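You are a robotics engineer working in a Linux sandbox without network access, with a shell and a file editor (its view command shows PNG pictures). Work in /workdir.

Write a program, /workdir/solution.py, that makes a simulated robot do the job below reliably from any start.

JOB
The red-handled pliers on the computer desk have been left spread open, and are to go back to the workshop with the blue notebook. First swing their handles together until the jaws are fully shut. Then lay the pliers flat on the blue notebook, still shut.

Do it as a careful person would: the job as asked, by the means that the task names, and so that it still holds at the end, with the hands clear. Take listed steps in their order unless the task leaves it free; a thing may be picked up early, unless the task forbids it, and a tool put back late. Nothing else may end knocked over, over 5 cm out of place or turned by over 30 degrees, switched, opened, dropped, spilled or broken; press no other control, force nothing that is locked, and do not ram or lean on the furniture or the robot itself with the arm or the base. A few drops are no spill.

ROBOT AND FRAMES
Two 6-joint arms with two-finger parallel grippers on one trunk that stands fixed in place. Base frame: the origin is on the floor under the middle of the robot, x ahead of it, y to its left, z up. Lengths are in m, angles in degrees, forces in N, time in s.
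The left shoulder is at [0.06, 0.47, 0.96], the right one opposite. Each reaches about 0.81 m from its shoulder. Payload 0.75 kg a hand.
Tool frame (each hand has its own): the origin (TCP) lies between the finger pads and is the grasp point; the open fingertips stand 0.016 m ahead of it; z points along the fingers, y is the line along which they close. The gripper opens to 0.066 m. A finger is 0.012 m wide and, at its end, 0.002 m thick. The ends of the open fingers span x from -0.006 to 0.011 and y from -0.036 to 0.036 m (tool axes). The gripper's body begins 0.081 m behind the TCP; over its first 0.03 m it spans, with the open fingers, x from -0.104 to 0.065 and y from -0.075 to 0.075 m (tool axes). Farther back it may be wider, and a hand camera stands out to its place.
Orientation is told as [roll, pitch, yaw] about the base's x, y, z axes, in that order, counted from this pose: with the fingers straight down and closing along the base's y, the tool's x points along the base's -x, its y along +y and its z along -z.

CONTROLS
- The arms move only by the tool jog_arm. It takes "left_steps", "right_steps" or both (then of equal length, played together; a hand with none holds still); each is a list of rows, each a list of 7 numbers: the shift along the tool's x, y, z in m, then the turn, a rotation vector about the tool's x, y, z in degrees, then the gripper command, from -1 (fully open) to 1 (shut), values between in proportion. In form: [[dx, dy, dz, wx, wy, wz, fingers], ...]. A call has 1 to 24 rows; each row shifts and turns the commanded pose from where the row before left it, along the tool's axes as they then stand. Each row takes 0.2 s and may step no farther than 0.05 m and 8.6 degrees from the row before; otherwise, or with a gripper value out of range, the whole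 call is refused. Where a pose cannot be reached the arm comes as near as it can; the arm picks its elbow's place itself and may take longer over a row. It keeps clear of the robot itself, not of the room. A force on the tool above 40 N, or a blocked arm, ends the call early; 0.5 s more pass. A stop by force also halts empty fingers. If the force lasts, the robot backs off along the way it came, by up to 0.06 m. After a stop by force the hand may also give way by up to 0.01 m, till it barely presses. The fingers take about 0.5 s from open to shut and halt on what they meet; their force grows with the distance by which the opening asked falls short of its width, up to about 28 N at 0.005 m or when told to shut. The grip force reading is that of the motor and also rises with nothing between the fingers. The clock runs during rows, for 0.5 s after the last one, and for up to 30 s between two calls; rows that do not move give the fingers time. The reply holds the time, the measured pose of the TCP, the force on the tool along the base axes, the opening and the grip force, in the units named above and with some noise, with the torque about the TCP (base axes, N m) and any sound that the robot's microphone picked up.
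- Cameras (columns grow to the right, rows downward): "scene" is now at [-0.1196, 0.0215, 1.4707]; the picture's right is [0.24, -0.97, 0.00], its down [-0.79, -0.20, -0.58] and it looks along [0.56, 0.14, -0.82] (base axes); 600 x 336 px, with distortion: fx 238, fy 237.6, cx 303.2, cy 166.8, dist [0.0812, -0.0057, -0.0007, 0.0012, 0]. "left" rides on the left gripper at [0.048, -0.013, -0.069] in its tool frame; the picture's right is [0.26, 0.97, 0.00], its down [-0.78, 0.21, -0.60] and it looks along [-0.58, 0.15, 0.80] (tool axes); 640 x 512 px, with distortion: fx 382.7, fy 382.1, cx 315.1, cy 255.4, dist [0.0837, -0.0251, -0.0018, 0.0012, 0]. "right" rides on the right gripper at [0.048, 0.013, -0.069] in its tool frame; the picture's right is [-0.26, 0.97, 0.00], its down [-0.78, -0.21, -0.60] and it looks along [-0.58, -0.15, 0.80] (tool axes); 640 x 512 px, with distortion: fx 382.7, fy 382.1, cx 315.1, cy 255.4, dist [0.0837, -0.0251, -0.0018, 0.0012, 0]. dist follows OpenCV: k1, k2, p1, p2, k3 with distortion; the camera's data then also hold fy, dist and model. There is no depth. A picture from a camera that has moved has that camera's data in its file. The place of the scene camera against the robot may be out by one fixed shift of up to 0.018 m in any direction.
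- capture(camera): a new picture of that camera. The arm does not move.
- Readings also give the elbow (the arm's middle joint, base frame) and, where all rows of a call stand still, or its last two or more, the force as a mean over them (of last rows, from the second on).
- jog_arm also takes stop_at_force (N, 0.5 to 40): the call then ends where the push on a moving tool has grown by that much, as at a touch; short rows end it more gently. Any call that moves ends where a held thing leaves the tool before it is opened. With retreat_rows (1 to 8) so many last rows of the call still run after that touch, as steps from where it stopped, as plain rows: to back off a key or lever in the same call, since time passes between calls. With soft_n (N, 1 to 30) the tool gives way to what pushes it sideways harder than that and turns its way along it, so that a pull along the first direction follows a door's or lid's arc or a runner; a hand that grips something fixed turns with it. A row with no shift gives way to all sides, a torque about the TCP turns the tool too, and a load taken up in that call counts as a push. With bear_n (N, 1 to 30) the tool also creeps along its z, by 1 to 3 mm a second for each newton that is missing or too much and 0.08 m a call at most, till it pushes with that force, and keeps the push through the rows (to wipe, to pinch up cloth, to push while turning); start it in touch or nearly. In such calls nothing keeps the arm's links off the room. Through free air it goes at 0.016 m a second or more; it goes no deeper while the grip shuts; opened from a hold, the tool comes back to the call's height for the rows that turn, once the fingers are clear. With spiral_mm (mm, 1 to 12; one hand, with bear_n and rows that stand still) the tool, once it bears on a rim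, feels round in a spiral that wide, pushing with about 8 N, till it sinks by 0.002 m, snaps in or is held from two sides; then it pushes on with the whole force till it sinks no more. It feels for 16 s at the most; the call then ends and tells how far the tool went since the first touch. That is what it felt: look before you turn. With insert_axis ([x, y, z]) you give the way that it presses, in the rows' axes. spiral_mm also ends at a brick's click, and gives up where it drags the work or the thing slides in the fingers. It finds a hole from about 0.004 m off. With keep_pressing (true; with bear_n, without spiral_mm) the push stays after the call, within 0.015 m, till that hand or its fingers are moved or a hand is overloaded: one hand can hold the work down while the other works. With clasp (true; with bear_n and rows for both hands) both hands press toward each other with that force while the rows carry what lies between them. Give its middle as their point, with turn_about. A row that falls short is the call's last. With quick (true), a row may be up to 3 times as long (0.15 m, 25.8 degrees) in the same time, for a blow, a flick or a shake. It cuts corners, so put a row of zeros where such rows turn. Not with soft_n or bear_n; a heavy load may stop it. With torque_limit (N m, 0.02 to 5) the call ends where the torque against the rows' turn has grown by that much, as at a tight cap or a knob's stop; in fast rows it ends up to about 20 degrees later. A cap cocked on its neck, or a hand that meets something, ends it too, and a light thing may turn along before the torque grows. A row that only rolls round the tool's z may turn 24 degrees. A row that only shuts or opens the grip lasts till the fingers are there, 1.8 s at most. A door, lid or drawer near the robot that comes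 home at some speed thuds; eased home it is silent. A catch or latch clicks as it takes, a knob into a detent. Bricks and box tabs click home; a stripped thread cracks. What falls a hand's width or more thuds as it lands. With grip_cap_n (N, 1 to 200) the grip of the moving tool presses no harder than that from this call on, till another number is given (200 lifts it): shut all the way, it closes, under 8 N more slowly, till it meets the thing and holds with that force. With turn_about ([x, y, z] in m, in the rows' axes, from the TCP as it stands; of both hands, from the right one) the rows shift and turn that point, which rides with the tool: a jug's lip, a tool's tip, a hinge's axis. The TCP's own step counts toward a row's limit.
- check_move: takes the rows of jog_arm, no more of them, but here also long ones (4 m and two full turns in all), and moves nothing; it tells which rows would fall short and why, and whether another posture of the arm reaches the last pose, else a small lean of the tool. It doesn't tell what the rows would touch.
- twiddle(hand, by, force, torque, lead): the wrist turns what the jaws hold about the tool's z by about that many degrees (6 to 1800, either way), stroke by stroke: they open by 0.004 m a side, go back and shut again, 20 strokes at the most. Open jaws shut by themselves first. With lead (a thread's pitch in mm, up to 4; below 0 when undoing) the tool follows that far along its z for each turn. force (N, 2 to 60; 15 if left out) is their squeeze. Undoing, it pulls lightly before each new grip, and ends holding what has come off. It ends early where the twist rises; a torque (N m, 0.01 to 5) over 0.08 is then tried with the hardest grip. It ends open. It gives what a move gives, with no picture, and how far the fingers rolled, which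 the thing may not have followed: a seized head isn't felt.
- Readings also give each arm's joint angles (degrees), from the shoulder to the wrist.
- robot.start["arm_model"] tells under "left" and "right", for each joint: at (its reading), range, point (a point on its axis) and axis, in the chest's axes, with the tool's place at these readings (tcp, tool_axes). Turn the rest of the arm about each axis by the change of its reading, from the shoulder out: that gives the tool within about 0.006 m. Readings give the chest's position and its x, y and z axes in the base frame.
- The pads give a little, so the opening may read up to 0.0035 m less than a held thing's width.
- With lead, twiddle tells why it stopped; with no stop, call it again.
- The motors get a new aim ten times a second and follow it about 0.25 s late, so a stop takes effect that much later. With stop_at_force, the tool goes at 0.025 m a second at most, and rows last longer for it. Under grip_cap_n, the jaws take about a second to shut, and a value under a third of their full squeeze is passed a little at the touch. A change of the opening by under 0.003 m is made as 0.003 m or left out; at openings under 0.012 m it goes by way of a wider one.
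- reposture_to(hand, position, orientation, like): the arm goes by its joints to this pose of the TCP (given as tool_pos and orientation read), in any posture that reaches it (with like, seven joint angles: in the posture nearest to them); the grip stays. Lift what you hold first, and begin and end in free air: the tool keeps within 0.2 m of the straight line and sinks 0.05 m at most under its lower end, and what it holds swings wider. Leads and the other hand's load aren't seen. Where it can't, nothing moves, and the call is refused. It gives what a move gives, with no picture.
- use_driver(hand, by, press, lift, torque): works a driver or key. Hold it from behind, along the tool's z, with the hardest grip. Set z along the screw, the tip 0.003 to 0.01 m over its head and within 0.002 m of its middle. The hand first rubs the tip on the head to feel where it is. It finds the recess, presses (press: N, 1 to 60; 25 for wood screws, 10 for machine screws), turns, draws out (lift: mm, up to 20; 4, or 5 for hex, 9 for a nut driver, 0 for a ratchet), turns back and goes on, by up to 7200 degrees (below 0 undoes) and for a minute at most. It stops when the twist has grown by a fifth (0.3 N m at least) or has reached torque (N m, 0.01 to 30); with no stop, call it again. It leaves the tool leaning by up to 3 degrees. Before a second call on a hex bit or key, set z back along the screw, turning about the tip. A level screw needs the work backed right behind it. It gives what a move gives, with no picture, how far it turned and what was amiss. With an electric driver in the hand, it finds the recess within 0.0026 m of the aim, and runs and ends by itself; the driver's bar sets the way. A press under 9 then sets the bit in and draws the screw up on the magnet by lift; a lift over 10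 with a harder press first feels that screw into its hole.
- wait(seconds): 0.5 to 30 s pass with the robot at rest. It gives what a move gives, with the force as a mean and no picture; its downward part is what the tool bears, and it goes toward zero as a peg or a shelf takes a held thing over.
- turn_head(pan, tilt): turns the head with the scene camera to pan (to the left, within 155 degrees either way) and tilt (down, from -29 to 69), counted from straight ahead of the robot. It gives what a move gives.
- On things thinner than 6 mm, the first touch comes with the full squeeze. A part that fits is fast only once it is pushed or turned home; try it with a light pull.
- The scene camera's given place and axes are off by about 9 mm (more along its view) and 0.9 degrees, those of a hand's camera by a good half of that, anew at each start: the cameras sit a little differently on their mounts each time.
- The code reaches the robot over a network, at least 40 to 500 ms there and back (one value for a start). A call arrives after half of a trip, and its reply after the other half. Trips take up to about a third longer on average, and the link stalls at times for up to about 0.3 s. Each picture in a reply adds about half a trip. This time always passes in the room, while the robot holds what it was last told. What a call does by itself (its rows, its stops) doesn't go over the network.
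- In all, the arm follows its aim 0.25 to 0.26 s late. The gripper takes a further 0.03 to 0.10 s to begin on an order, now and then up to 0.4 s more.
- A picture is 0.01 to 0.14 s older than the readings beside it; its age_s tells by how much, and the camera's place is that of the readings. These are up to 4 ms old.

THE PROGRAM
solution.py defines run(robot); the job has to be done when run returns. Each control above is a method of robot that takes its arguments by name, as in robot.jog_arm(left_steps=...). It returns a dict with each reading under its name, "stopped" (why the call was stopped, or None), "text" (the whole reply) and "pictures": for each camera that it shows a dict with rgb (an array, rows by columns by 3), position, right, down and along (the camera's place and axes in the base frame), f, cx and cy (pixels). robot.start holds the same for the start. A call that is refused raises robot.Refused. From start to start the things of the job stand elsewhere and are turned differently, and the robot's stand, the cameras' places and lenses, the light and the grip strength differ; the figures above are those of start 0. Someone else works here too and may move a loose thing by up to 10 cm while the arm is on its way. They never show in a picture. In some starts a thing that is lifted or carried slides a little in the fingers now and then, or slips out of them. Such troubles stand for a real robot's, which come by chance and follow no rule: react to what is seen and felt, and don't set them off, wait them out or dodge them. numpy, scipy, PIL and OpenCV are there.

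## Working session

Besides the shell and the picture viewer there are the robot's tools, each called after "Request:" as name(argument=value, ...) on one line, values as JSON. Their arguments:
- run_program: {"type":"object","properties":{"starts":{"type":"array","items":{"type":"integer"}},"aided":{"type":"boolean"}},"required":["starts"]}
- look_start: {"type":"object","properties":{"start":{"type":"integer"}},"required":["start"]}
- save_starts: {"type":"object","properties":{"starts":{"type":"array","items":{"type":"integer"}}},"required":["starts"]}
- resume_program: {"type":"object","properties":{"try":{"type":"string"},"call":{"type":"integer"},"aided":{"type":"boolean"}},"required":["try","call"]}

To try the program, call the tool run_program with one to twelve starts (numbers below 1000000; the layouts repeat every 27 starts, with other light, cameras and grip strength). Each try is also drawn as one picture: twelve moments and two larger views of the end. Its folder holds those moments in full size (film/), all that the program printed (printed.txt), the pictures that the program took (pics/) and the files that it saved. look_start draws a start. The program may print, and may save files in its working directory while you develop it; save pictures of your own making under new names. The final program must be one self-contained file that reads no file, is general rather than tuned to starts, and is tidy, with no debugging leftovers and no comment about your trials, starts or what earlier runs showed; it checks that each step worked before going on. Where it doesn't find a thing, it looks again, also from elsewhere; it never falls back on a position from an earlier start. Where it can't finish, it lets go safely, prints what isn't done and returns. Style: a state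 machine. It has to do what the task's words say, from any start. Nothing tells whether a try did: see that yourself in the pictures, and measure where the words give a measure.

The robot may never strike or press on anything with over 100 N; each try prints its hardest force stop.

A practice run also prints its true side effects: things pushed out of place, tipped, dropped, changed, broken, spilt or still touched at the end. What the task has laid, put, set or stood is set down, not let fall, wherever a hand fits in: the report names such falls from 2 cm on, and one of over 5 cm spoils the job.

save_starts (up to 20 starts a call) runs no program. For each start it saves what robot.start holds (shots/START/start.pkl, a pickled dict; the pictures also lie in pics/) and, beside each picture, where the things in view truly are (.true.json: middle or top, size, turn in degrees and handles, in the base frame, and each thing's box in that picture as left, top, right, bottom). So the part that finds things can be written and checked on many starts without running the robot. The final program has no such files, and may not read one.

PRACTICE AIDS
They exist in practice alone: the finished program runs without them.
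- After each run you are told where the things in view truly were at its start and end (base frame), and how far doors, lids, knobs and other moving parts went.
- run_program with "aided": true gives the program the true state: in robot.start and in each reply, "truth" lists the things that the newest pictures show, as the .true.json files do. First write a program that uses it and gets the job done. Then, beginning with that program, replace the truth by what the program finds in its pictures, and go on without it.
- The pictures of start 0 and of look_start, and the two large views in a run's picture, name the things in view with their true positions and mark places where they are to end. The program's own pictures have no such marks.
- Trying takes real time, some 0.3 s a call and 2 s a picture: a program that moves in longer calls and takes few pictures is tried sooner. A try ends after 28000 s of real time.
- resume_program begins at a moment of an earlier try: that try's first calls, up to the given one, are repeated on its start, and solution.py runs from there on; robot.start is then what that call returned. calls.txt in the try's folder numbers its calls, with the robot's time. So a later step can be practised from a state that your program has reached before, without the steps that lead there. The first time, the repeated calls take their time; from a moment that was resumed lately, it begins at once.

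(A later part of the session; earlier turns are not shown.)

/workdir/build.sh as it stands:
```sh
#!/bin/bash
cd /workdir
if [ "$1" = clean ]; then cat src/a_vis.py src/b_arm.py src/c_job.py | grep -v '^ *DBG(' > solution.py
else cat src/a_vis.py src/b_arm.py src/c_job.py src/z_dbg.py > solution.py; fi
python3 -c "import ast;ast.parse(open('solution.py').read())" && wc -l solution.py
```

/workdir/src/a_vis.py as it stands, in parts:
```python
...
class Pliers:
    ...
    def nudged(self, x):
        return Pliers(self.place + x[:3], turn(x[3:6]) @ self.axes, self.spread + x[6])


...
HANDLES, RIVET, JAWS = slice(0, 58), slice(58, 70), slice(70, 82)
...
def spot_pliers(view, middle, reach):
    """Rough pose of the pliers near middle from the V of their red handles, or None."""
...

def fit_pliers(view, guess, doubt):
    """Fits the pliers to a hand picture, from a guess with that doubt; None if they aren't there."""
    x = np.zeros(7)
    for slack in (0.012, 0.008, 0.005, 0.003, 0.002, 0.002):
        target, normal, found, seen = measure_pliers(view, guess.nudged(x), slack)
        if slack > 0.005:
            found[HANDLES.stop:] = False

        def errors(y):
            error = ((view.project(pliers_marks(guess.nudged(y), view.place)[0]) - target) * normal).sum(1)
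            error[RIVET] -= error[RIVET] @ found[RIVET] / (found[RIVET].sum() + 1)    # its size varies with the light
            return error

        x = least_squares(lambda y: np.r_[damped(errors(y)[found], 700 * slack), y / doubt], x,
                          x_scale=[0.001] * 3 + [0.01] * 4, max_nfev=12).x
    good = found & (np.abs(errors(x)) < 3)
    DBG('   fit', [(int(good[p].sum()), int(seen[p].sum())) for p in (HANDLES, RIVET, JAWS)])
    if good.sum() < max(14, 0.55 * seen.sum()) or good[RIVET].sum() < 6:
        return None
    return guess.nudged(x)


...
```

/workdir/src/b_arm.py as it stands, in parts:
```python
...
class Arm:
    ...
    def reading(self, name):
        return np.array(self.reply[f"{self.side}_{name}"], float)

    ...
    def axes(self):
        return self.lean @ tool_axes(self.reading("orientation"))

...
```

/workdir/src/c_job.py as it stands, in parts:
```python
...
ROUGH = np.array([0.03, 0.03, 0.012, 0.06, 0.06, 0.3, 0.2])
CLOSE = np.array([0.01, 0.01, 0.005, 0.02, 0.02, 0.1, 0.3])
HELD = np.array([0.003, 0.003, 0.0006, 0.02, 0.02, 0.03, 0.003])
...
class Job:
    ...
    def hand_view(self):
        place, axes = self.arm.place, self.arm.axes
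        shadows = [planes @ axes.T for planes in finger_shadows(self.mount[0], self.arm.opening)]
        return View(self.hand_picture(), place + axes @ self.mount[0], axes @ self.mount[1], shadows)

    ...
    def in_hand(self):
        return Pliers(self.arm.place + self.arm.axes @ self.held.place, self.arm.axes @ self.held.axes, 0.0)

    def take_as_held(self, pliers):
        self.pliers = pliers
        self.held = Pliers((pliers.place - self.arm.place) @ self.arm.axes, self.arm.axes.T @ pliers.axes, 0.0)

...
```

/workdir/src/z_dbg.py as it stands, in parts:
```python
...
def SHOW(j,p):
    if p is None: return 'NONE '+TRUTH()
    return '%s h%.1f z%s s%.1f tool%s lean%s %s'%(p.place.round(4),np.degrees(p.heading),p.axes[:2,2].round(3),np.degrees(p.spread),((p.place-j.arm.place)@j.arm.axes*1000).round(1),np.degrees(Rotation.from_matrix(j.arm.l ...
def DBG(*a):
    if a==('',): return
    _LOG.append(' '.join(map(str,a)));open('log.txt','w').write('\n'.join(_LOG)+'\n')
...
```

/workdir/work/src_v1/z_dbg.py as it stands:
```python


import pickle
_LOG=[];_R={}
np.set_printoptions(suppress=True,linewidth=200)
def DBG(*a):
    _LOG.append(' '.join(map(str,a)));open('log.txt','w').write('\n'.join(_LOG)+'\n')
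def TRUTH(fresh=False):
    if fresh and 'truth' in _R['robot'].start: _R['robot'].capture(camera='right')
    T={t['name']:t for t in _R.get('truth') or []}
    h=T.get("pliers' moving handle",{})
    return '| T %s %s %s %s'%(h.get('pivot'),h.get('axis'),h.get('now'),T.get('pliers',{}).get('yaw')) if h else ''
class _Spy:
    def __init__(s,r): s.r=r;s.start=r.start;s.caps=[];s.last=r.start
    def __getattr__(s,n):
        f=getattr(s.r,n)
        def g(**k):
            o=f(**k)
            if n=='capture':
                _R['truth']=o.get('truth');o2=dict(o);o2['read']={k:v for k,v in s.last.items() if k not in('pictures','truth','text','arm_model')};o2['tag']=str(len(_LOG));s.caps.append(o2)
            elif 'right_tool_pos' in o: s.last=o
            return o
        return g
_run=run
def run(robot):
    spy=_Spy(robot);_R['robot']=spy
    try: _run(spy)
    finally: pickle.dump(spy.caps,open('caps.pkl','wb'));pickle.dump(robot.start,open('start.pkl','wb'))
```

```bash
cd /workdir && cat src/b_arm.py
```

```text
class Kinematics:
    """Joint angles (radians, the six that move) and tool poses of one arm."""

    def __init__(self, model, chest):
        self.moving = [i for i, axis in enumerate(model["axis"]) if np.any(axis)]
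        self.home = np.radians(model["at"])[self.moving]
        self.limits = np.radians(model["range"])[self.moving]
        self.joint_axes = unit(np.array(model["axis"])[self.moving])
        self.joint_points = np.array(model["point"])[self.moving] + chest
        self.tcp = np.array(model["tcp"]) + chest
        self.tool = Rotation.from_matrix(np.transpose(model["tool_axes"])).as_matrix()
        self.shoulder, elbow, _, wrist = self.joint_points[1:5]
        self.stretch = np.linalg.norm(elbow - self.shoulder) + np.linalg.norm(wrist - elbow)
        self.hand_length = np.linalg.norm(self.tcp - wrist)

    def pose(self, angles):
        """Place and axes of the tool, and its Jacobian."""
        spin, shift, axes, points = np.eye(3), np.zeros(3), [], []
        steps = turn(self.joint_axes * (angles - self.home)[:, None])
        for axis, point, step in zip(self.joint_axes, self.joint_points, steps):
            axes.append(spin @ axis)
            points.append(spin @ point + shift)
            spin = spin @ step
            shift = points[-1] - spin @ point
        place = spin @ self.tcp + shift
        return place, spin @ self.tool, np.hstack([np.cross(axes, place - np.array(points)), axes]).T

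    def angles(self, place, axes, near):
        angles = near.copy()
        for _ in range(30):
            at, facing, jacobian = self.pose(angles)
            error = np.r_[place - at, Rotation.from_matrix(axes @ facing.T).as_rotvec()]
            if np.abs(error).max() < 2e-5:
                break
            step = np.linalg.solve(jacobian.T @ jacobian + 1e-5 * np.eye(6), jacobian.T @ error)
            angles = np.clip(angles + step / max(1, np.abs(step).max() / 0.3), *self.limits.T)
        return angles


class Stopped(Exception):
    """A move was ended early."""


class Arm:
    """One arm, moved by poses, with the sag and the friction of its soft joints made up for."""

    SAG = np.radians([0.0, -0.93, 0.2, 0.35, -0.15, -0.15])
    PLAY = np.radians([0.15, 1.22, 0.5, 0.2, 0.3, 0.3])

    def __init__(self, robot, side):
        self.robot, self.side, self.reply = robot, side, robot.start
        self.kinematics = Kinematics(robot.start["arm_model"][side], np.array(robot.start["chest position"]))
        self.lean = np.eye(3)       # turns the tool's axes as read into those that the pictures show
        self.sag, self.play = self.SAG, self.PLAY
        self.aim = self.angles      # the joint angles as commanded
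        self.grip = -1.0

    def reading(self, name):
        return np.array(self.reply[f"{self.side}_{name}"], float)

    @property
    def place(self):
        return self.reading("tool_pos")

    @property
    def axes(self):
        return self.lean @ tool_axes(self.reading("orientation"))

    @property
    def opening(self):
        return float(self.reading("opening"))

    @property
    def angles(self):
        near = np.radians(self.reading("joint angles"))[self.kinematics.moving]
        return self.kinematics.angles(self.place, self.lean.T @ self.axes, near)

    def play_rows(self, rows):
        for first in range(0, len(rows), 24):
            self.reply = self.robot.jog_arm(**{f"{self.side}_steps": rows[first:first + 24]})
            if self.reply["stopped"]:
                self.aim = self.angles + self.sag
                raise Stopped(self.reply["stopped"])

    def move(self, place, axes, pace=0.025, touching=False):
        """Goes straight to the pose, by at most pace a row. A move in free air refines sag and play."""
        start, facing, angles = self.place, self.axes, self.angles
        DBG(_M.append([angles]) or '')
        twist = Rotation.from_matrix(axes @ facing.T).as_rotvec()
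        count = int(max(np.linalg.norm(place - start) / pace, np.linalg.norm(twist) / (5 * pace))) + 1
        aims, way = [self.aim], np.zeros(6)
        for part in np.linspace(0, 1, count + 1)[1:]:
            reached = self.kinematics.angles(start + part * (place - start),
                                             self.lean.T @ turn(part * twist) @ facing, angles)
            way = np.clip(way + (reached - angles) / np.radians(0.1), -1, 1)
            angles = reached
            aims.append(angles + self.sag + self.play * way)
        aims += [aims[-1]] * 3 + [angles + self.sag]
        poses = [self.kinematics.pose(aim)[:2] for aim in aims]
        rows = []
        for (here, along), (there, next_along) in zip(poses, poses[1:]):
            spin = Rotation.from_matrix(along.T @ next_along).as_rotvec()
            parts = int(max(np.linalg.norm(there - here) / 0.048, np.degrees(np.linalg.norm(spin)) / 8.4)) + 1
            for i in range(parts):
                shift = (there - here) @ along @ turn(spin * i / parts) / parts
                rows.append([*map(float, shift), *map(float, np.degrees(spin) / parts), self.grip])
        self.aim = aims[-1]
        self.play_rows(rows)
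        DBG(_M[-1].extend([angles, self.angles, way, self.sag, self.play, touching, self.side, count, self.grip]) or '')
        if not touching:
            miss = angles - self.angles
            self.sag = self.sag + 0.55 * miss
            self.play = np.clip(self.play + 0.35 * miss * way, 0, 1.5 * self.PLAY + 0.003)
        DBG('   move', place.round(3), 'off', ((self.place - place) * 1000).round(1), np.degrees(Rotation.from_matrix(self.axes @ axes.T).as_rotvec()).round(1))

    def settle(self, place, axes, pace=0.025):
        """Moves to the pose, again if need be, till the reading is within a few millimetres."""
        for _ in range(3):
            if np.linalg.norm(self.place - place) > 0.004:
                self.move(place, axes, pace)

    def set_opening(self, opening, rows=1):
        """Moves the fingers to that opening, evenly over so many rows."""
        grips = np.linspace(1 - 2 * self.opening / FULL_OPENING, 1 - 2 * opening / FULL_OPENING, rows + 1)[1:]
        self.grip = float(np.clip(grips[-1], -1, 1))
        self.play_rows([[0.0] * 6 + [float(g)] for g in np.clip([*grips, self.grip, self.grip], -1, 1)])
```

```bash
cd /workdir && cat src/c_job.py; cat src/z_dbg.py; cat work/sum.py
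```

```text
class State(Enum):
    PREPARE = auto()
    SEARCH = auto()
    SURVEY = auto()
    SHUT = auto()
    GRASP = auto()
    LIFT = auto()
    CARRY = auto()
    LAY_DOWN = auto()
    BACK_OFF = auto()
    GIVE_UP = auto()
    DONE = auto()


MOST_VISITS = {State.SEARCH: 8, State.SURVEY: 40, State.SHUT: 10, State.GRASP: 15, State.CARRY: 30, State.BACK_OFF: 20}

# Where to look from.
DESK_MIDDLE, DESK_REACH = np.array([0.5, -0.1, 0.762]), 0.36
LEFT_PARK, RIGHT_PARK = np.array([0.30, 0.25, 1.07]), np.array([0.36, -0.40, 1.02])
HEAD_LOOKOUTS = [(-10, 50), (-30, 50), (15, 50)]
HAND_LOOKOUTS = np.array([[0.42, -0.25, 1.02], [0.28, -0.20, 1.02], [0.36, -0.05, 1.02]])

# The doubt of a guess at the pliers: place, turn and spread.
ROUGH = np.array([0.03, 0.03, 0.012, 0.06, 0.06, 0.3, 0.2])
CLOSE = np.array([0.01, 0.01, 0.005, 0.02, 0.02, 0.1, 0.3])
HELD = np.array([0.003, 0.003, 0.0006, 0.02, 0.02, 0.03, 0.003])

# The hand at the pliers: its camera is on the side of the jaws, and a positive tilt leans it over them.
FACING_HANDLES = level(np.pi) @ FINGERS_DOWN
SHUT_TILT, CARRY_TILT = np.radians([-10, 15])
TILTS = np.radians(np.arange(-15, 31, 2.5))
MOST_ROLL, MOST_LEAN = np.radians([168, 7])
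TIP_DEPTH = 0.0045          # of the fingertips, under the middle plane of the pliers
FINGER_EDGE = 0.007         # from the middle of a fingertip to the edge that meets the handle
SQUEEZE_WIDTH = 0.058       # of the handles, where the fingers meet them
GRASP_OPENING, EMPTY_OPENING = 0.038, 0.008

CARRY_HEIGHT, LEAST_LIFT = 0.032, 0.02
CARRY_PITCH = np.radians(2)
SHUT_WITHIN = np.radians(2)
MOST_OVERHANG = 0.006


class Job:
    """Shuts the pliers and lays them on the notebook; each state is a method that returns the next."""

    def __init__(self, robot):
        self.robot = robot
        self.arm, self.idle_arm = Arm(robot, "right"), Arm(robot, "left")
        self.mount = None               # the hand camera's place and axes in the tool frame
        self.pliers = None              # as last measured
        self.held = None                # the pliers in the tool frame, while they are in the fingers
        self.notebook = None            # as the scene camera sees it
        self.scene_shift = np.zeros(3)  # from where the scene camera sees a thing to where the hand finds it
        self.first_height = None        # of the joint, before it was first lifted
        self.carry_height = None
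        self.is_shut = self.is_laid = False

    # Looking

    def scene_view(self):
        return View(self.robot.capture(camera="scene")["pictures"]["scene"])

    def hand_picture(self):
        return self.robot.capture(camera="right")["pictures"]["right"]

    def hand_view(self):
        place, axes = self.arm.place, self.arm.axes
        shadows = [planes @ axes.T for planes in finger_shadows(self.mount[0], self.arm.opening)]
        return View(self.hand_picture(), place + axes @ self.mount[0], axes @ self.mount[1], shadows)

    def lookouts(self):
        """Views of the desk, each from another place."""
        yield self.scene_view()
        self.swing_to(RIGHT_PARK, FINGERS_DOWN)
        for pan, tilt in HEAD_LOOKOUTS:
            self.robot.turn_head(pan=pan, tilt=tilt)
            yield self.scene_view()
        for place in HAND_LOOKOUTS:
            self.swing_to(place, FINGERS_DOWN)
            yield self.hand_view()

    def note(self, pliers):
        """Keeps the measured pose. Till they are first lifted the pliers lie flat, and so show the tool's true lean."""
        righting = np.eye(3)
        if self.first_height is None:
            lean = Rotation.from_matrix(turn(np.cross(pliers.axes[:, 2], UP)) @ self.arm.lean).as_rotvec()
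            righting = turn(lean / max(1, np.linalg.norm(lean) / MOST_LEAN)) @ self.arm.lean.T
            self.arm.lean = righting @ self.arm.lean
        tool = self.arm.place
        self.pliers = Pliers(tool + righting @ (pliers.place - tool), righting @ pliers.axes, pliers.spread)

    def track(self):
        """Measures the lying pliers anew; False if they aren't about where they were."""
        view = self.hand_view()
        pliers = (fit_pliers(view, self.pliers, CLOSE)
                  or fit_pliers(view, spot_pliers(view, self.pliers.place, 0.16)[0], ROUGH))
        DBG('  track', SHOW(self, pliers))
        if pliers is None:
            return False
        stayed = pliers.near(self.pliers, 0.03)
        self.note(pliers)
        return stayed

    def in_hand(self):
        return Pliers(self.arm.place + self.arm.axes @ self.held.place, self.arm.axes @ self.held.axes, 0.0)

    def take_as_held(self, pliers):
        self.pliers = pliers
        self.held = Pliers((pliers.place - self.arm.place) @ self.arm.axes, self.arm.axes.T @ pliers.axes, 0.0)

    def check_hold(self):
        """Measures how the pliers sit in the fingers, where they may have slid; False if they aren't there."""
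        if self.arm.opening < EMPTY_OPENING:
            return False
        view, expected = self.hand_view(), self.in_hand()
        for slide in (0, -0.005, 0.005, -0.01, 0.01):
            pliers = fit_pliers(view, replace(expected, place=expected.place + slide * expected.axes[:, 0]), HELD)
            if pliers is not None:
                DBG('  hold', self.arm.opening, self.arm.reading('grasp_force'), slide, SHOW(self, pliers))
                self.take_as_held(pliers)
                return True
        DBG('  hold', self.arm.opening, self.arm.reading('grasp_force'), slide, SHOW(self, pliers))
        return False

    def match_scene(self):
        """Learns the scene camera's error from where it sees the pliers that the hand has just measured."""
        seen, score = spot_pliers(self.scene_view(), np.r_[self.pliers.place[:2], DESK_MIDDLE[2]], 0.2)
        DBG('  match', (self.pliers.place - seen.place).round(4), round(score, 2), np.degrees(seen.heading).round())
        if score > 0.7 and seen.near(self.pliers, 0.06):
            self.scene_shift = (self.pliers.place - seen.place) * [1, 1, 0]

    def notebook_moved(self):
        """Looks at the notebook again and keeps its new place, if it has one."""
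        known = self.notebook
        self.notebook, _ = spot_notebook(self.scene_view(), known.middle, 0.3, known)
        return self.notebook is not known

    def lies_on_notebook(self, view, pliers):
        """Whether the cover lies under all of the pliers; if not, corrects the notebook's place by the hand's view."""
        under, score = spot_notebook(view.from_frame(pliers.place, pliers.axes), -REST_HEIGHT * UP, 0.25)
        DBG('  margin', round(under.margin(OUTLINE).min(), 4), round(score, 2))
        if score < 0.3:
            return False
        if under.margin(OUTLINE).min() > -MOST_OVERHANG:
            return True
        self.notebook_moved()
        shift = (pliers.place + pliers.axes @ under.middle - self.notebook.middle) * [1, 1, 0]
        if np.linalg.norm(shift) < 0.06:
            self.scene_shift = shift
        return False

    # Moving

    def bearing(self, place):
        reach = place - self.arm.kinematics.shoulder
        return np.arctan2(reach[1], reach[0])

    def roll(self, place, axes):
        """How far the wrist is turned from the middle of its range at that pose."""
        return wrap(np.arctan2(-axes[0, 1], axes[1, 1]) - self.bearing(place))

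    def slack(self, place, axes):
        """How much farther the wrist could reach than that pose needs."""
        kinematics = self.arm.kinematics
        wrist = place - kinematics.hand_length * axes[:, 2]
        return kinematics.stretch - np.linalg.norm(wrist - kinematics.shoulder, axis=-1)

    def swing_to(self, place, axes, pace=0.025):
        """Moves to the pose, turning about the vertical the way that the wrist allows."""
        start, facing = self.arm.place, self.arm.axes
        angle = self.roll(place, axes) - self.roll(start, facing) + self.bearing(place) - self.bearing(start)
        if abs(angle) > 2.5:
            self.arm.move((start + place) / 2, level(angle / 2) @ facing, pace)
        self.arm.move(place, axes, pace)

    def pose_over(self, along, back, tilt):
        """Tool pose with the fingertips so far back from a spot along the pliers, as near to tilt as reach allows."""
        tips = self.pliers.place + along * self.pliers.axes[:, 0] - TIP_DEPTH * UP
        upright = level(self.pliers.heading) @ FACING_HANDLES
        roll = self.roll(tips, upright)
        upright = level(np.clip(roll, -MOST_ROLL, MOST_ROLL) - roll) @ upright
        poses = [(tips - axes @ [np.mean(TIP_X), 0, TIP_Z + back], axes)
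                 for axes in upright @ turn(np.outer(TILTS, [0, -1, 0]))]
        lack = np.array([max(0, 0.015 - self.slack(*pose)) for pose in poses])
        return poses[np.argmin(np.abs(TILTS - tilt) + 50 * lack)]

    def straddle(self, along, tilt, opening):
        """Brings the fingers down on both sides of that spot of the pliers, by sight; False if that fails."""
        self.arm.move(*self.pose_over(along + 0.025, 0.045, tilt))
        if not self.track():
            return False
        for _ in range(3):
            self.arm.move(*self.pose_over(along, 0.022, tilt))
            if not self.track():
                return False
            if np.linalg.norm(self.pose_over(along, 0.022, tilt)[0] - self.arm.place) < 0.004:
                break
        if opening < FULL_OPENING:
            self.arm.set_opening(opening)
        place, axes = self.pose_over(along, 0.0, tilt)
        for _ in range(3):
            self.arm.move(place, axes, pace=0.008)
            miss = self.arm.place - place
            if np.linalg.norm(miss) < 0.002 or miss[2] > 0.006:
                break
        return np.abs(miss).max() < 0.006

    def plan_spot(self):
        """Tool pose that has the pliers over the notebook, well inside its edges and within reach."""
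        notebook = replace(self.notebook, middle=self.notebook.middle + self.scene_shift)
        steps = np.arange(-0.06, 0.0601, 0.004)
        shifts = np.stack(np.meshgrid(steps, steps, [0.0]), -1).reshape(-1, 3)
        middles = np.r_[notebook.middle[:2], self.carry_height] + shifts
        best = (np.inf, None, None)
        for heading in self.bearing(notebook.middle) + np.pi + np.radians(np.arange(-100, 101, 4)):
            joints = middles - OUTLINE_MIDDLE * level(heading)[:, 0]
            places, axes = self.carrying(joints, heading)
            margin = notebook.margin(joints[:, None] + OUTLINE @ level(heading).T).min(1)
            slack = self.slack(places, axes)
            cost = (0.15 * np.linalg.norm(shifts, axis=1) + 0.002 * abs(wrap(heading - self.pliers.heading)) - margin
                    + 0.5 * np.maximum(0.03 - slack, 0) + 10 * np.maximum(0.012 - slack, 0))
            i = cost.argmin()
            if cost[i] < best[0]:
                best = (cost[i], places[i], axes)
                DBG(_R.update(plan=(joints[i].round(3), np.degrees(heading).round(), margin[i].round(3), slack[i].round(3))) or '')
        DBG('  plan', *_R['plan'])
        return best[1:]

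    def carrying(self, joint, heading):
        """Tool pose that holds the pliers there, with the handles a little raised."""
        axes = level(heading) @ turn([0, CARRY_PITCH, 0]) @ self.held.axes.T
        return joint - axes @ self.held.place, axes

    def set_down(self):
        """Lowers what is held till something bears it; False if nothing does."""
        start, axes = self.arm.place, self.arm.axes
        for depth in np.arange(0.01, 0.06, 0.005):
            before = self.arm.place[2]
            self.arm.move(start - depth * UP, axes, pace=0.005, touching=True)
            if self.arm.place[2] > max(start[2] - depth + 0.004, before - 0.0025):
                self.arm.move(self.arm.place, self.arm.axes, touching=True)
                DBG('  down', round(start[2] - self.arm.place[2], 4), TRUTH(True))
                return True
        return False

    def let_go(self):
        """Opens the fingers and draws them straight back."""
        if self.held is not None:
            self.pliers, self.held = self.in_hand(), None
        self.arm.set_opening(min(self.arm.opening + 0.016, FULL_OPENING), rows=4)
        self.arm.move(self.arm.place - 0.04 * self.arm.axes[:, 2], self.arm.axes, pace=0.01)
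        self.arm.set_opening(FULL_OPENING)

    # States

    def prepare(self):
        """Clears the view and finds how the hand camera sits, from the fingers before several backgrounds."""
        self.idle_arm.move(LEFT_PARK, FINGERS_DOWN)
        start = self.robot.start
        pictures = [start["pictures"]["right"]]
        given = View(pictures[0]).from_frame(np.array(start["right_tool_pos"]), tool_axes(start["right_orientation"]))
        for place in HAND_LOOKOUTS:
            self.swing_to(place, FINGERS_DOWN)
            pictures.append(self.hand_picture())
            *self.mount, share = calibrate_mount(pictures, given.place, given.axes)
            DBG('mount', ((self.mount[0] - given.place) @ given.axes).round(4), round(share, 2), _R.update(mount=self.mount) or '')
            if share > 0.85:
                break
        return State.SEARCH

    def search(self):
        """Finds the pliers and the notebook roughly."""
        pliers = notebook = None
        for view in self.lookouts():
            seen, score = spot_pliers(view, DESK_MIDDLE, DESK_REACH)
            DBG('  scene', seen.place.round(3), np.degrees(seen.heading).round(), round(score, 2))
            pliers = seen if score > 0.6 else pliers
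            seen, score = spot_notebook(view, DESK_MIDDLE, DESK_REACH)
            notebook = seen if score > 0.45 else notebook
            if pliers and notebook:
                self.pliers, self.notebook = pliers, notebook
                return State.SURVEY
        print("Can't find the", "notebook." if pliers else "pliers.")
        return State.GIVE_UP

    def survey(self):
        """Measures the pliers from above and decides what is left to do."""
        expected = self.pliers
        self.swing_to(*self.pose_over(0.05, 0.125, 0.0))
        view = self.hand_view()
        guess, score = spot_pliers(view, expected.place, 0.2)
        DBG('  spot', guess.place.round(3), np.degrees(guess.heading).round(), round(score, 2))
        if score < 0.3:
            return State.SEARCH
        pliers = fit_pliers(view, guess, ROUGH)
        DBG('  survey', SHOW(self, pliers))
        if pliers is None:
            self.pliers = guess
            return State.SEARCH if guess.near(expected, 0.01) else State.SURVEY
        self.note(pliers)
        if not pliers.near(expected, 0.04):
            return State.SURVEY
        if self.first_height is None:
            self.match_scene()
        self.is_shut = pliers.spread < SHUT_WITHIN
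        self.is_laid = self.is_laid and self.is_shut and self.lies_on_notebook(view, pliers)
        return State.DONE if self.is_laid else State.GRASP if self.is_shut else State.SHUT

    def shut(self):
        """Squeezes the handles together, as far from the joint as the fingers span them."""
        x, y = handle_edge(self.pliers.spread)
        contact = np.interp(SQUEEZE_WIDTH / 2, y, x)
        if not self.straddle(contact + FINGER_EDGE, SHUT_TILT, FULL_OPENING):
            return State.BACK_OFF
        x, y = handle_edge(0.0)
        self.arm.set_opening(2 * np.interp(-contact, -x, y) - 0.008, rows=15)
        DBG('  squeeze', round(contact, 4), self.arm.opening, self.arm.reading('grasp_force'), TRUTH(True))
        self.let_go()
        return State.SURVEY

    def grasp(self):
        """Takes the pliers by their joint, which keeps them shut."""
        if not self.straddle(0.0, CARRY_TILT, GRASP_OPENING):
            return State.BACK_OFF
        self.arm.set_opening(0.0, rows=8)
        self.take_as_held(replace(self.pliers, spread=0.0))
        return State.LIFT if self.check_hold() else State.BACK_OFF

    def lift(self):
        """Raises the pliers just enough to clear the notebook."""
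        joint = self.pliers.place
        self.first_height = self.first_height or joint[2]
        self.carry_height = max(self.first_height + CARRY_HEIGHT, joint[2] + LEAST_LIFT)
        self.arm.settle(*self.carrying(np.r_[joint[:2], self.carry_height], self.pliers.heading), pace=0.01)
        return State.CARRY if self.check_hold() else State.BACK_OFF

    def carry(self):
        """Takes the pliers one leg nearer to the notebook, and checks on both."""
        place, axes = self.plan_spot()
        far = np.linalg.norm(place - self.arm.place) > 0.12
        if far:
            self.swing_to(self.arm.place + 0.65 * (place - self.arm.place), axes)
        else:
            self.swing_to(place, axes, pace=0.015)
            self.arm.settle(place, axes)
        if not self.check_hold():
            return State.BACK_OFF
        return State.CARRY if far or self.notebook_moved() else State.LAY_DOWN

    def lay_down(self):
        if not self.set_down():
            return State.BACK_OFF
        self.let_go()
        self.is_laid = True
        return State.SURVEY

    def back_off(self):
        """Frees the hand after a step that failed, putting down what it holds."""
        if self.held is not None and self.arm.opening > EMPTY_OPENING:
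            self.set_down()
        self.let_go()
        if self.pliers is None:
            return State.SEARCH if self.mount else State.PREPARE
        if self.first_height is not None:
            self.pliers.place[2] = min(self.pliers.place[2], self.first_height + REST_HEIGHT)
        return State.SURVEY

    def give_up(self):
        for _ in range(3):
            with suppress(Stopped, self.robot.Refused):
                self.back_off()
                break
        if not self.is_shut:
            print("Not done: the pliers aren't seen to be shut.")
        print("Not done: the pliers aren't seen to lie flat on the notebook.")
        return State.DONE


def run(robot):
    job = Job(robot)
    state, visits = State.PREPARE, Counter()
    while state is not State.DONE:
        visits[state] += 1
        if visits[state] > MOST_VISITS.get(state, np.inf):
            state = State.GIVE_UP
        DBG(state, job.arm.reply['time'])
        try:
            state = getattr(job, state.name.lower())()
        except (Stopped, robot.Refused) as reason:
            print(f"{state.name}: {reason}")
            DBG('STOPPED', reason)
            state = State.BACK_OFF


import pickle
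_LOG=[];_R={};_M=[]
np.set_printoptions(suppress=True,linewidth=200)
def SHOW(j,p):
    if p is None: return 'NONE '+TRUTH()
    return '%s h%.1f z%s s%.1f tool%s lean%s %s'%(p.place.round(4),np.degrees(p.heading),p.axes[:2,2].round(3),np.degrees(p.spread),((p.place-j.arm.place)@j.arm.axes*1000).round(1),np.degrees(Rotation.from_matrix(j.arm.lean).as_rotvec()).round(1),TRUTH())
def DBG(*a):
    if a==('',): return
    _LOG.append(' '.join(map(str,a)));open('log.txt','w').write('\n'.join(_LOG)+'\n')
def TRUTH(fresh=False):
    if fresh and 'truth' in _R['robot'].start: _R['robot'].capture(camera='right')
    T={t['name']:t for t in _R.get('truth') or []}
    h=T.get("pliers' moving handle",{})
    return '| T %s %s %s %s'%(h.get('pivot'),h.get('axis'),h.get('now'),T.get('pliers',{}).get('yaw')) if h else ''
class _Spy:
    def __init__(s,r): s.r=r;s.Refused=r.Refused;s.start=r.start;s.caps=[];s.last=r.start
    def __getattr__(s,n):
        f=getattr(s.r,n)
        def g(**k):
            o=f(**k)
            if n=='capture':
                _R['truth']=o.get('truth');o2=dict(o);o2['read']={k:v for k,v in s.last.items() if k not in('pictures','truth','text','arm_model')};o2['tag']=str(len(_LOG));s.caps.append(o2)
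            elif 'right_tool_pos' in o: s.last=o
            return o
        return g
_run=run
def run(robot):
    spy=_Spy(robot);_R['robot']=spy
    try: _run(spy)
    finally: pickle.dump(spy.caps,open('caps.pkl','wb'));pickle.dump(robot.start,open('start.pkl','wb'));pickle.dump(_M,open('moves.pkl','wb'));pickle.dump(_R.get('mount'),open('mount.pkl','wb'))
import sys,glob,re
for d in sorted(sum([glob.glob(f'/workdir/runs/{a}_*') for a in sys.argv[1:]],[])):
    try: L=open(d+'/log.txt').read().split('\n')
    except: continue
    st=' '.join(l.split()[0][6:10] for l in L if l.startswith('State'))
    print('==',d.split('/')[-1],st)
    for l in L:
        if re.match(r'mount|STOP|  (squeeze|margin|down|plan)',l) or 'NONE' in l: print('  ',l.strip()[:150])
```

```bash
cd /workdir && cat work/t6.py; cat work/rp.py; ls runs | tail -20
```

```text
from rp import *
import glob
ax=(S.FLIPPED if hasattr(S,'FLIPPED') else S.FACING_HANDLES)@S.turn([0,-np.radians(15),0]);ax=ax.T
last=[None]
S.DBG=lambda *a:last.__setitem__(0,a[1])
for run in sorted(glob.glob('../runs/010_*')):
    caps,st=load(run);m=pickle.load(open(run+'/mount.pkl','rb'))
    out=[];bad=0;n=0
    for i,c in enumerate(caps):
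        if 'right' in c['pictures'] and 0.015<c['read']['right_opening']<0.025:
            v=toolview(c,m)
            p=S.fit_pliers(v,S.Pliers(np.array([0.001,-0.0006,0.0118]),ax,0.0),S.HELD)
            g=np.array(last[0]);out.append('%.2f/%d'%(g[:,0].sum()/g[:,1].sum(),g[1,0]))
            for d in(-0.02,0.02):
                q=S.fit_pliers(v,S.Pliers(np.array([0.001,-0.0006,0.0118])+d*ax[:,0],ax,0.0),S.HELD);n+=1
                bad+=q is not None and p is not None and np.linalg.norm(q.place-p.place)>0.004
    print(run[-7:],' '.join(out),'false',bad,n)
"""replay helpers"""
import sys,pickle,cv2,numpy as np
src=''.join(open('/workdir/src/'+f).read() for f in('a_vis.py','b_arm.py','c_job.py'))
import types
S=types.ModuleType('S');sys.modules['S']=S
S.DBG=lambda *a:None
S._M=[];S._R={}
exec(src,S.__dict__)
np.set_printoptions(suppress=True,linewidth=200,precision=4)
def load(run):
    caps=pickle.load(open(run+'/caps.pkl','rb'));st=pickle.load(open(run+'/start.pkl','rb'))
    return caps,st
def mount(caps,st,idx=()):
    pics=[st['pictures']['right']]+[caps[i]['pictures']['right'] for i in idx]
    g=S.View(pics[0]);ax=S.tool_axes(st['right_orientation'])
    nom=(g.place-st['right_tool_pos'])@ax,ax.T@g.axes
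    p,a,sh=S.calibrate_mount(pics,*nom)
    return p,a,sh,nom
def toolview(cap,m):
    """view in the tool frame"""
    return S.View(cap['pictures']['right'],m[0],m[1],S.finger_shadows(m[0],cap['read']['right_opening']))
def overlay(view,pl,slack=0.002,opening=None,scale=2,gamma=0.6):
    im=cv2.resize(np.ascontiguousarray((255*(view.rgb[:,:,::-1]/255.)**gamma).astype(np.uint8)),None,fx=scale,fy=scale)
    P=lambda uv:tuple(int(v) for v in (np.clip(uv,-3000,3000)+0.5)*scale)
    if pl is not None:
        pts,_=S.pliers_marks(pl,view.place);t,n,f,s=S.measure_pliers(view,pl,slack)
        for uv,tt,ff,ss in zip(view.project(pts),t,f,s):
            cv2.circle(im,P(uv),3,(0,255,0) if ss else (255,0,255),1)
            if ff: cv2.circle(im,P(tt),2,(0,255,255),-1)
    if opening is not None:
        for fg in S.finger_edges(opening):
            for a,r,_ in fg: cv2.line(im,P(view.project(a)),P(view.project(a+r)),(255,255,0),1)
    return im
004_start0
005_start0
006_start0
007_start0
007_start12
007_start5
008_start5
009_start0
009_start12
009_start5
010_start1
010_start10
010_start11
010_start2
010_start3
010_start4
010_start6
010_start7
010_start8
010_start9
```

```bash
cd /workdir && python3 - <<'E'
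p='src/a_vis.py';s=open(p).read()
s=s.replace('''def fit_pliers(view, guess, doubt):
    """Fits the pliers to a hand picture, from a guess with that doubt; None if they aren't there."""
''','''def refine_pliers(view, guess, doubt):
    """Fits the pliers to a hand picture, from a guess with that doubt; also the share of their marks that agree."""
''')
s=s.replace('''    if good.sum() < max(14, 0.55 * seen.sum()) or good[RIVET].sum() < 6:
        return None
    return guess.nudged(x)
''','''    return guess.nudged(x), (good[RIVET].sum() >= 6) * good.sum() / max(seen.sum(), 22)


def fit_pliers(view, guesses, doubt):
    """The best fit from these guesses; None if the pliers aren't there."""
    best, best_share = None, 0.64
    for guess in guesses:
        pliers, share = refine_pliers(view, guess, doubt)
        if share > best_share:
            best, best_share = pliers, share
        if share > 0.85:
            break
    return best
''')
open(p,'w').write(s)
p='src/c_job.py';s=open(p).read()
s=s.replace('''(fit_pliers(view, self.pliers, CLOSE)
                  or fit_pliers(view, spot_pliers(view, self.pliers.place, 0.16)[0], ROUGH))''','''(fit_pliers(view, [self.pliers], CLOSE)
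                  or fit_pliers(view, [spot_pliers(view, self.pliers.place, 0.16)[0]], ROUGH))''')
s=s.replace('''        view, expected = self.hand_view(), self.in_hand()
        for slide in (0, -0.005, 0.005, -0.01, 0.01):
            pliers = fit_pliers(view, replace(expected, place=expected.place + slide * expected.axes[:, 0]), HELD)
            if pliers is not None:
                DBG('  hold', self.arm.opening, self.arm.reading('grasp_force'), slide, SHOW(self, pliers))
                self.take_as_held(pliers)
                return True
        DBG('  hold', self.arm.opening, self.arm.reading('grasp_force'), slide, SHOW(self, pliers))
        return False
''','''        held = self.in_hand()
        guesses = [replace(held, place=held.place + slide * held.axes[:, 0]) for slide in (0, -0.005, 0.005, -0.01, 0.01)]
        pliers = fit_pliers(self.hand_view(), guesses, HELD)
        DBG('  hold', self.arm.opening, self.arm.reading('grasp_force'), SHOW(self, pliers))
        if pliers is not None:
            self.take_as_held(pliers)
        return pliers is not None
''')
s=s.replace("pliers = fit_pliers(view, guess, ROUGH)","pliers = fit_pliers(view, [guess], ROUGH)")
open(p,'w').write(s)
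E
./build.sh
```

```text
955 solution.py
```

Request:
run_program(starts=[1,3,9,10,12], aided=true)

```text
start 1: the program ran to its end; ended at 69 s after 45 calls; force stops 0; side effects: none; picture: runs/011_start1/film.png
truly, at the start (base frame, m): pliers' moving handle middle [0.408, -0.116, 0.762], turned to 23.9 degrees (shut 0.0, open 25.0); pliers middle [0.334, -0.113, 0.764], turned 90.0 degrees; notebook middle [0.568, -0.188, 0.756], turned 93.0 degrees; loose cable tie middle [0.388, -0.025, 0.754]; loose data lead middle [0.408, 0.184, 0.778]; keyboard enter key middle [0.324, 0.211, 0.774], slid to -0.0 (shut 0.0, open 0.003); loose cable tie middle [0.377, -0.077, 0.754]; video plug middle [0.453, 0.187, 0.758], turned -30.0 degrees; computer keyboard middle [0.313, 0.263, 0.765], turned -92.0 degrees; mouse mat middle [0.309, -0.13, 0.751], turned 0.0 degrees; computer mouse middle [0.25, -0.21, 0.77], turned 0.0 degrees; monitor power button middle [0.651, -0.02, 0.809], slid to -0.0 (shut 0.0, open 0.003); computer monitor middle [0.659, 0.215, 0.932], turned -90.0 degrees; keyboard F3 key middle [0.395, 0.402, 0.777], slid to -0.0 (shut 0.0, open 0.003); keyboard F2 key middle [0.395, 0.422, 0.777], slid to -0.0 (shut 0.0, open 0.003); steel coupon middle [0.377, -0.768, 0.805], turned -92.0 degrees
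truly, at the end (base frame, m): pliers' moving handle middle [0.6, -0.154, 0.772], turned to -0.0 degrees (shut 0.0, open 25.0); pliers middle [0.579, -0.208, 0.772], turned 179.0 degrees; notebook middle [0.568, -0.188, 0.756], turned 93.0 degrees; loose cable tie middle [0.377, -0.077, 0.754]; monitor power button middle [0.651, -0.02, 0.809], slid to -0.0 (shut 0.0, open 0.003); loose cable tie middle [0.388, -0.025, 0.754]; mouse mat middle [0.309, -0.13, 0.751], turned 0.0 degrees; computer monitor plug middle [0.775, -0.15, 0.87], turned -90.0 degrees; computer mouse middle [0.25, -0.21, 0.77], turned 0.0 degrees; computer monitor cord middle [0.732, -0.053, 0.778]; computer power button middle [0.354, 0.547, 1.085], slid to -0.0 (shut 0.0, open 0.003); keyboard enter key middle [0.324, 0.211, 0.774], slid to -0.0 (shut 0.0, open 0.003); computer keyboard middle [0.313, 0.263, 0.765], turned -92.0 degrees; loose data lead middle [0.408, 0.184, 0.778]; keyboard F3 key middle [0.395, 0.402, 0.777], slid to -0.0 (shut 0.0, open 0.003); keyboard F2 key middle [0.395, 0.422, 0.777], slid to -0.0 (shut 0.0, open 0.003)
truly, parts that move: pliers' moving handle turns from 0 (shut) to 25 (open) degrees: 23.9 at the start, 0 to 23.9 on the way, -0 at the end; keyboard enter key slides from 0 (shut) to 3 (open) mm: -0 at the start, -0 to -0 on the way, -0 at the end; monitor power button slides from 0 (shut) to 3 (open) mm: -0 at the start, -0 to -0 on the way, -0 at the end; keyboard F3 key slides from 0 (shut) to 3 (open) mm: -0 at the start, -0 to -0 on the way, -0 at the end; keyboard F2 key slides from 0 (shut) to 3 (open) mm: -0 at the start, -0 to -0 on the way, -0 at the end; keyboard F1 key slides from 0 (shut) to 3 (open) mm: -0 at the start, -0 to -0 on the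 way, -0 at the end; keyboard escape key slides from 0 (shut) to 3 (open) mm: -0 at the start, -0 to -0 on the way, -0 at the end; computer power button slides from 0 (shut) to 3 (open) mm: -0 at the start, -0 to -0 on the way, -0 at the end

start 3: the program ran to its end; ended at 89 s after 45 calls; force stops 0; side effects: none; picture: runs/011_start3/film.png
truly, at the start (base frame, m): pliers' moving handle middle [0.408, -0.117, 0.762], turned to 24.0 degrees (shut 0.0, open 25.0); pliers middle [0.334, -0.113, 0.764], turned 90.0 degrees; notebook middle [0.568, -0.168, 0.756], turned -84.0 degrees; loose cable tie middle [0.388, -0.025, 0.754]; loose cable tie middle [0.377, -0.077, 0.754]; mouse mat middle [0.309, -0.13, 0.751], turned 0.0 degrees; keyboard enter key middle [0.324, 0.211, 0.774], slid to -0.0 (shut 0.0, open 0.003); loose data lead middle [0.408, 0.184, 0.778]; computer mouse middle [0.25, -0.21, 0.77], turned 0.0 degrees; video plug middle [0.453, 0.187, 0.758], turned -30.0 degrees; computer keyboard middle [0.313, 0.263, 0.765], turned -92.0 degrees; computer monitor plug middle [0.775, -0.15, 0.87], turned -90.0 degrees; monitor power button middle [0.651, -0.02, 0.809], slid to -0.0 (shut 0.0, open 0.003)
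truly, at the end (base frame, m): pliers' moving handle middle [0.581, -0.139, 0.772], turned to 0.0 degrees (shut 0.0, open 25.0); pliers middle [0.576, -0.197, 0.772], turned -165.0 degrees; notebook middle [0.568, -0.168, 0.756], turned -84.0 degrees; loose cable tie middle [0.378, -0.078, 0.754]; mouse mat middle [0.309, -0.13, 0.751], turned 0.0 degrees; loose cable tie middle [0.388, -0.025, 0.754]; monitor power button middle [0.651, -0.02, 0.809], slid to -0.0 (shut 0.0, open 0.003); computer mouse middle [0.25, -0.21, 0.77], turned 0.0 degrees; computer monitor plug middle [0.775, -0.15, 0.87], turned -90.0 degrees; computer power button middle [0.354, 0.547, 1.085], slid to -0.0 (shut 0.0, open 0.003); keyboard enter key middle [0.324, 0.211, 0.774], slid to -0.0 (shut 0.0, open 0.003); computer monitor cord middle [0.732, -0.053, 0.778]; computer keyboard middle [0.313, 0.263, 0.765], turned -92.0 degrees; loose data lead middle [0.408, 0.184, 0.778]; keyboard F3 key middle [0.395, 0.402, 0.777], slid to -0.0 (shut 0.0, open 0.003); keyboard F2 key middle [0.395, 0.422, 0.777], slid to -0.0 (shut 0.0, open 0.003)
truly, parts that move: pliers' moving handle turns from 0 (shut) to 25 (open) degrees: 24 at the start, -0 to 24 on the way, 0 at the end; keyboard enter key slides from 0 (shut) to 3 (open) mm: -0 at the start, -0 to -0 on the way, -0 at the end; monitor power button slides from 0 (shut) to 3 (open) mm: -0 at the start, -0 to -0 on the way, -0 at the end; computer power button slides from 0 (shut) to 3 (open) mm: -0 at the start, -0 to -0 on the way, -0 at the end; keyboard F3 key slides from 0 (shut) to 3 (open) mm: -0 at the start, -0 to -0 on the way, -0 at the end; keyboard F2 key slides from 0 (shut) to 3 (open) mm: -0 at the start, -0 to -0 on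 the way, -0 at the end; keyboard F1 key slides from 0 (shut) to 3 (open) mm: -0 at the start, -0 to -0 on the way, -0 at the end
SHUT: stopped in row 13 (right hand): the held thing left the tool; the commanded pose is now the measured one

start 9: the program ran to its end; ended at 92 s after 53 calls; force stops 0; side effects: none; picture: runs/011_start9/film.png
truly, at the start (base frame, m): pliers' moving handle middle [0.41, -0.166, 0.762], turned to 24.9 degrees (shut 0.0, open 25.0); pliers middle [0.335, -0.164, 0.764], turned 90.0 degrees; notebook middle [0.553, -0.175, 0.756], turned 0.0 degrees; loose cable tie middle [0.388, -0.075, 0.754]; loose cable tie middle [0.378, -0.128, 0.754]; keyboard enter key middle [0.324, 0.161, 0.774], slid to -0.0 (shut 0.0, open 0.003); loose data lead middle [0.408, 0.134, 0.778]; computer mouse middle [0.25, -0.26, 0.77], turned 0.0 degrees; mouse mat middle [0.309, -0.18, 0.751], turned 0.0 degrees; computer keyboard middle [0.313, 0.213, 0.765], turned -92.0 degrees; video plug middle [0.453, 0.137, 0.758], turned -30.0 degrees; monitor power button middle [0.651, -0.07, 0.809], slid to -0.0 (shut 0.0, open 0.003); computer monitor plug middle [0.775, -0.2, 0.87], turned -90.0 degrees; keyboard F3 key middle [0.395, 0.352, 0.777], slid to -0.0 (shut 0.0, open 0.003); computer monitor middle [0.659, 0.165, 0.932], turned -90.0 degrees; keyboard F2 key middle [0.395, 0.372, 0.777], slid to -0.0 (shut 0.0, open 0.003)
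truly, at the end (base frame, m): pliers' moving handle middle [0.544, -0.154, 0.772], turned to 0.0 degrees (shut 0.0, open 25.0); pliers middle [0.598, -0.171, 0.772], turned -88.0 degrees; notebook middle [0.553, -0.175, 0.756], turned 0.0 degrees; computer monitor plug middle [0.775, -0.2, 0.87], turned -90.0 degrees; monitor power button middle [0.651, -0.07, 0.809], slid to -0.0 (shut 0.0, open 0.003); computer power button middle [0.354, 0.497, 1.085], slid to -0.0 (shut 0.0, open 0.003); computer monitor cord middle [0.732, -0.103, 0.778]; loose cable tie middle [0.378, -0.128, 0.754]; loose cable tie middle [0.388, -0.075, 0.754]; mouse mat middle [0.309, -0.18, 0.751], turned 0.0 degrees; keyboard enter key middle [0.324, 0.161, 0.774], slid to -0.0 (shut 0.0, open 0.003); computer keyboard middle [0.313, 0.213, 0.765], turned -92.0 degrees; keyboard F3 key middle [0.395, 0.352, 0.777], slid to -0.0 (shut 0.0, open 0.003); keyboard F2 key middle [0.395, 0.372, 0.777], slid to -0.0 (shut 0.0, open 0.003); loose data lead middle [0.408, 0.134, 0.778]; keyboard F1 key middle [0.396, 0.393, 0.777], slid to -0.0 (shut 0.0, open 0.003)
truly, parts that move: pliers' moving handle turns from 0 (shut) to 25 (open) degrees: 24.9 at the start, -0 to 24.9 on the way, 0 at the end; keyboard enter key slides from 0 (shut) to 3 (open) mm: -0 at the start, -0 to -0 on the way, -0 at the end; monitor power button slides from 0 (shut) to 3 (open) mm: -0 at the start, -0 to -0 on the way, -0 at the end; keyboard F3 key slides from 0 (shut) to 3 (open) mm: -0 at the start, -0 to -0 on the way, -0 at the end; keyboard F2 key slides from 0 (shut) to 3 (open) mm: -0 at the start, -0 to -0 on the way, -0 at the end; computer power button slides from 0 (shut) to 3 (open) mm: -0 at the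 start, -0 to -0 on the way, -0 at the end; keyboard F1 key slides from 0 (shut) to 3 (open) mm: -0 at the start, -0 to -0 on the way, -0 at the end; keyboard escape key slides from 0 (shut) to 3 (open) mm: -0 at the start, -0 to -0 on the way, -0 at the end

start 10: the program ran to its end; ended at 87 s after 50 calls; force stops 0; side effects: none; picture: runs/011_start10/film.png
truly, at the start (base frame, m): pliers' moving handle middle [0.41, -0.116, 0.762], turned to 24.9 degrees (shut 0.0, open 25.0); pliers middle [0.335, -0.114, 0.764], turned 90.0 degrees; notebook middle [0.553, -0.125, 0.756], turned 0.0 degrees; loose cable tie middle [0.388, -0.025, 0.754]; loose data lead middle [0.408, 0.184, 0.778]; loose cable tie middle [0.378, -0.078, 0.754]; keyboard enter key middle [0.324, 0.211, 0.774], slid to -0.0 (shut 0.0, open 0.003); video plug middle [0.453, 0.187, 0.758], turned -30.0 degrees; mouse mat middle [0.309, -0.13, 0.751], turned 0.0 degrees; computer keyboard middle [0.313, 0.263, 0.765], turned -92.0 degrees; computer mouse middle [0.25, -0.21, 0.77], turned 0.0 degrees; monitor power button middle [0.651, -0.02, 0.809], slid to -0.0 (shut 0.0, open 0.003); computer monitor middle [0.659, 0.215, 0.932], turned -90.0 degrees; keyboard F3 key middle [0.395, 0.402, 0.777], slid to -0.0 (shut 0.0, open 0.003); keyboard F2 key middle [0.395, 0.422, 0.777], slid to -0.0 (shut 0.0, open 0.003); computer monitor cord middle [0.732, -0.053, 0.778]
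truly, at the end (base frame, m): pliers' moving handle middle [0.533, -0.107, 0.772], turned to -0.0 degrees (shut 0.0, open 25.0); pliers middle [0.588, -0.123, 0.772], turned -86.0 degrees; notebook middle [0.553, -0.125, 0.756], turned 0.0 degrees; computer monitor plug middle [0.775, -0.15, 0.87], turned -90.0 degrees; monitor power button middle [0.651, -0.02, 0.809], slid to -0.0 (shut 0.0, open 0.003); computer monitor cord middle [0.732, -0.053, 0.778]; loose cable tie middle [0.378, -0.078, 0.754]; loose cable tie middle [0.388, -0.025, 0.754]; keyboard enter key middle [0.324, 0.211, 0.774], slid to -0.0 (shut 0.0, open 0.003); mouse mat middle [0.309, -0.13, 0.751], turned 0.0 degrees; computer keyboard middle [0.313, 0.263, 0.765], turned -92.0 degrees; loose data lead middle [0.408, 0.184, 0.778]; computer mouse middle [0.25, -0.21, 0.77], turned 0.0 degrees; keyboard F3 key middle [0.395, 0.402, 0.777], slid to -0.0 (shut 0.0, open 0.003); keyboard F2 key middle [0.395, 0.422, 0.777], slid to -0.0 (shut 0.0, open 0.003); video plug middle [0.453, 0.187, 0.758], turned -30.0 degrees
truly, parts that move: pliers' moving handle turns from 0 (shut) to 25 (open) degrees: 24.9 at the start, -0 to 24.9 on the way, -0 at the end; keyboard enter key slides from 0 (shut) to 3 (open) mm: -0 at the start, -0 to -0 on the way, -0 at the end; monitor power button slides from 0 (shut) to 3 (open) mm: -0 at the start, -0 to -0 on the way, -0 at the end; keyboard F3 key slides from 0 (shut) to 3 (open) mm: -0 at the start, -0 to -0 on the way, -0 at the end; keyboard F2 key slides from 0 (shut) to 3 (open) mm: -0 at the start, -0 to -0 on the way, -0 at the end; keyboard F1 key slides from 0 (shut) to 3 (open) mm: -0 at the start, -0 to -0 on the way, -0 at the end; keyboard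 escape key slides from 0 (shut) to 3 (open) mm: -0 at the start, -0 to -0 on the way, -0 at the end

start 12: the program ran to its end; ended at 85 s after 52 calls; force stops 0; side effects: none; picture: runs/011_start12/film.png
truly, at the start (base frame, m): pliers' moving handle middle [0.41, -0.166, 0.762], turned to 24.9 degrees (shut 0.0, open 25.0); pliers middle [0.335, -0.164, 0.764], turned 90.0 degrees; notebook middle [0.553, -0.175, 0.756], turned 0.0 degrees; loose data lead middle [0.408, 0.134, 0.778]; keyboard enter key middle [0.324, 0.161, 0.774], slid to -0.0 (shut 0.0, open 0.003); loose cable tie middle [0.388, -0.075, 0.754]; video plug middle [0.453, 0.137, 0.758], turned -30.0 degrees; loose cable tie middle [0.378, -0.128, 0.754]; computer keyboard middle [0.313, 0.213, 0.765], turned -92.0 degrees; mouse mat middle [0.309, -0.18, 0.751], turned 0.0 degrees; computer mouse middle [0.25, -0.26, 0.77], turned 0.0 degrees; monitor power button middle [0.651, -0.07, 0.809], slid to -0.0 (shut 0.0, open 0.003); computer monitor middle [0.659, 0.165, 0.932], turned -90.0 degrees; keyboard F3 key middle [0.395, 0.352, 0.777], slid to -0.0 (shut 0.0, open 0.003); keyboard F2 key middle [0.395, 0.372, 0.777], slid to -0.0 (shut 0.0, open 0.003); keyboard F1 key middle [0.396, 0.393, 0.777], slid to -0.0 (shut 0.0, open 0.003)
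truly, at the end (base frame, m): pliers' moving handle middle [0.546, -0.153, 0.772], turned to -0.0 degrees (shut 0.0, open 25.0); pliers middle [0.601, -0.172, 0.772], turned -90.0 degrees; notebook middle [0.553, -0.175, 0.756], turned 0.0 degrees; computer monitor plug middle [0.775, -0.2, 0.87], turned -90.0 degrees; monitor power button middle [0.651, -0.07, 0.809], slid to -0.0 (shut 0.0, open 0.003); computer monitor cord middle [0.732, -0.103, 0.778]; loose cable tie middle [0.378, -0.128, 0.754]; loose cable tie middle [0.388, -0.075, 0.754]; mouse mat middle [0.309, -0.18, 0.751], turned 0.0 degrees; keyboard enter key middle [0.324, 0.161, 0.774], slid to -0.0 (shut 0.0, open 0.003); computer keyboard middle [0.313, 0.213, 0.765], turned -92.0 degrees; keyboard F3 key middle [0.395, 0.352, 0.777], slid to -0.0 (shut 0.0, open 0.003); loose data lead middle [0.408, 0.134, 0.778]; keyboard F2 key middle [0.395, 0.372, 0.777], slid to -0.0 (shut 0.0, open 0.003); keyboard F1 key middle [0.396, 0.393, 0.777], slid to -0.0 (shut 0.0, open 0.003); computer mouse middle [0.25, -0.26, 0.77], turned 0.0 degrees
truly, parts that move: pliers' moving handle turns from 0 (shut) to 25 (open) degrees: 24.9 at the start, -0 to 24.9 on the way, -0 at the end; keyboard enter key slides from 0 (shut) to 3 (open) mm: -0 at the start, -0 to -0 on the way, -0 at the end; monitor power button slides from 0 (shut) to 3 (open) mm: -0 at the start, -0 to -0 on the way, -0 at the end; keyboard F3 key slides from 0 (shut) to 3 (open) mm: -0 at the start, -0 to -0 on the way, -0 at the end; keyboard F2 key slides from 0 (shut) to 3 (open) mm: -0 at the start, -0 to -0 on the way, -0 at the end; keyboard F1 key slides from 0 (shut) to 3 (open) mm: -0 at the start, -0 to -0 on the way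, -0 at the end; keyboard escape key slides from 0 (shut) to 3 (open) mm: -0 at the start, -0 to -0 on the way, -0 at the end
SHUT: stopped in row 16 (right hand): the held thing left the tool; the commanded pose is now the measured one
```

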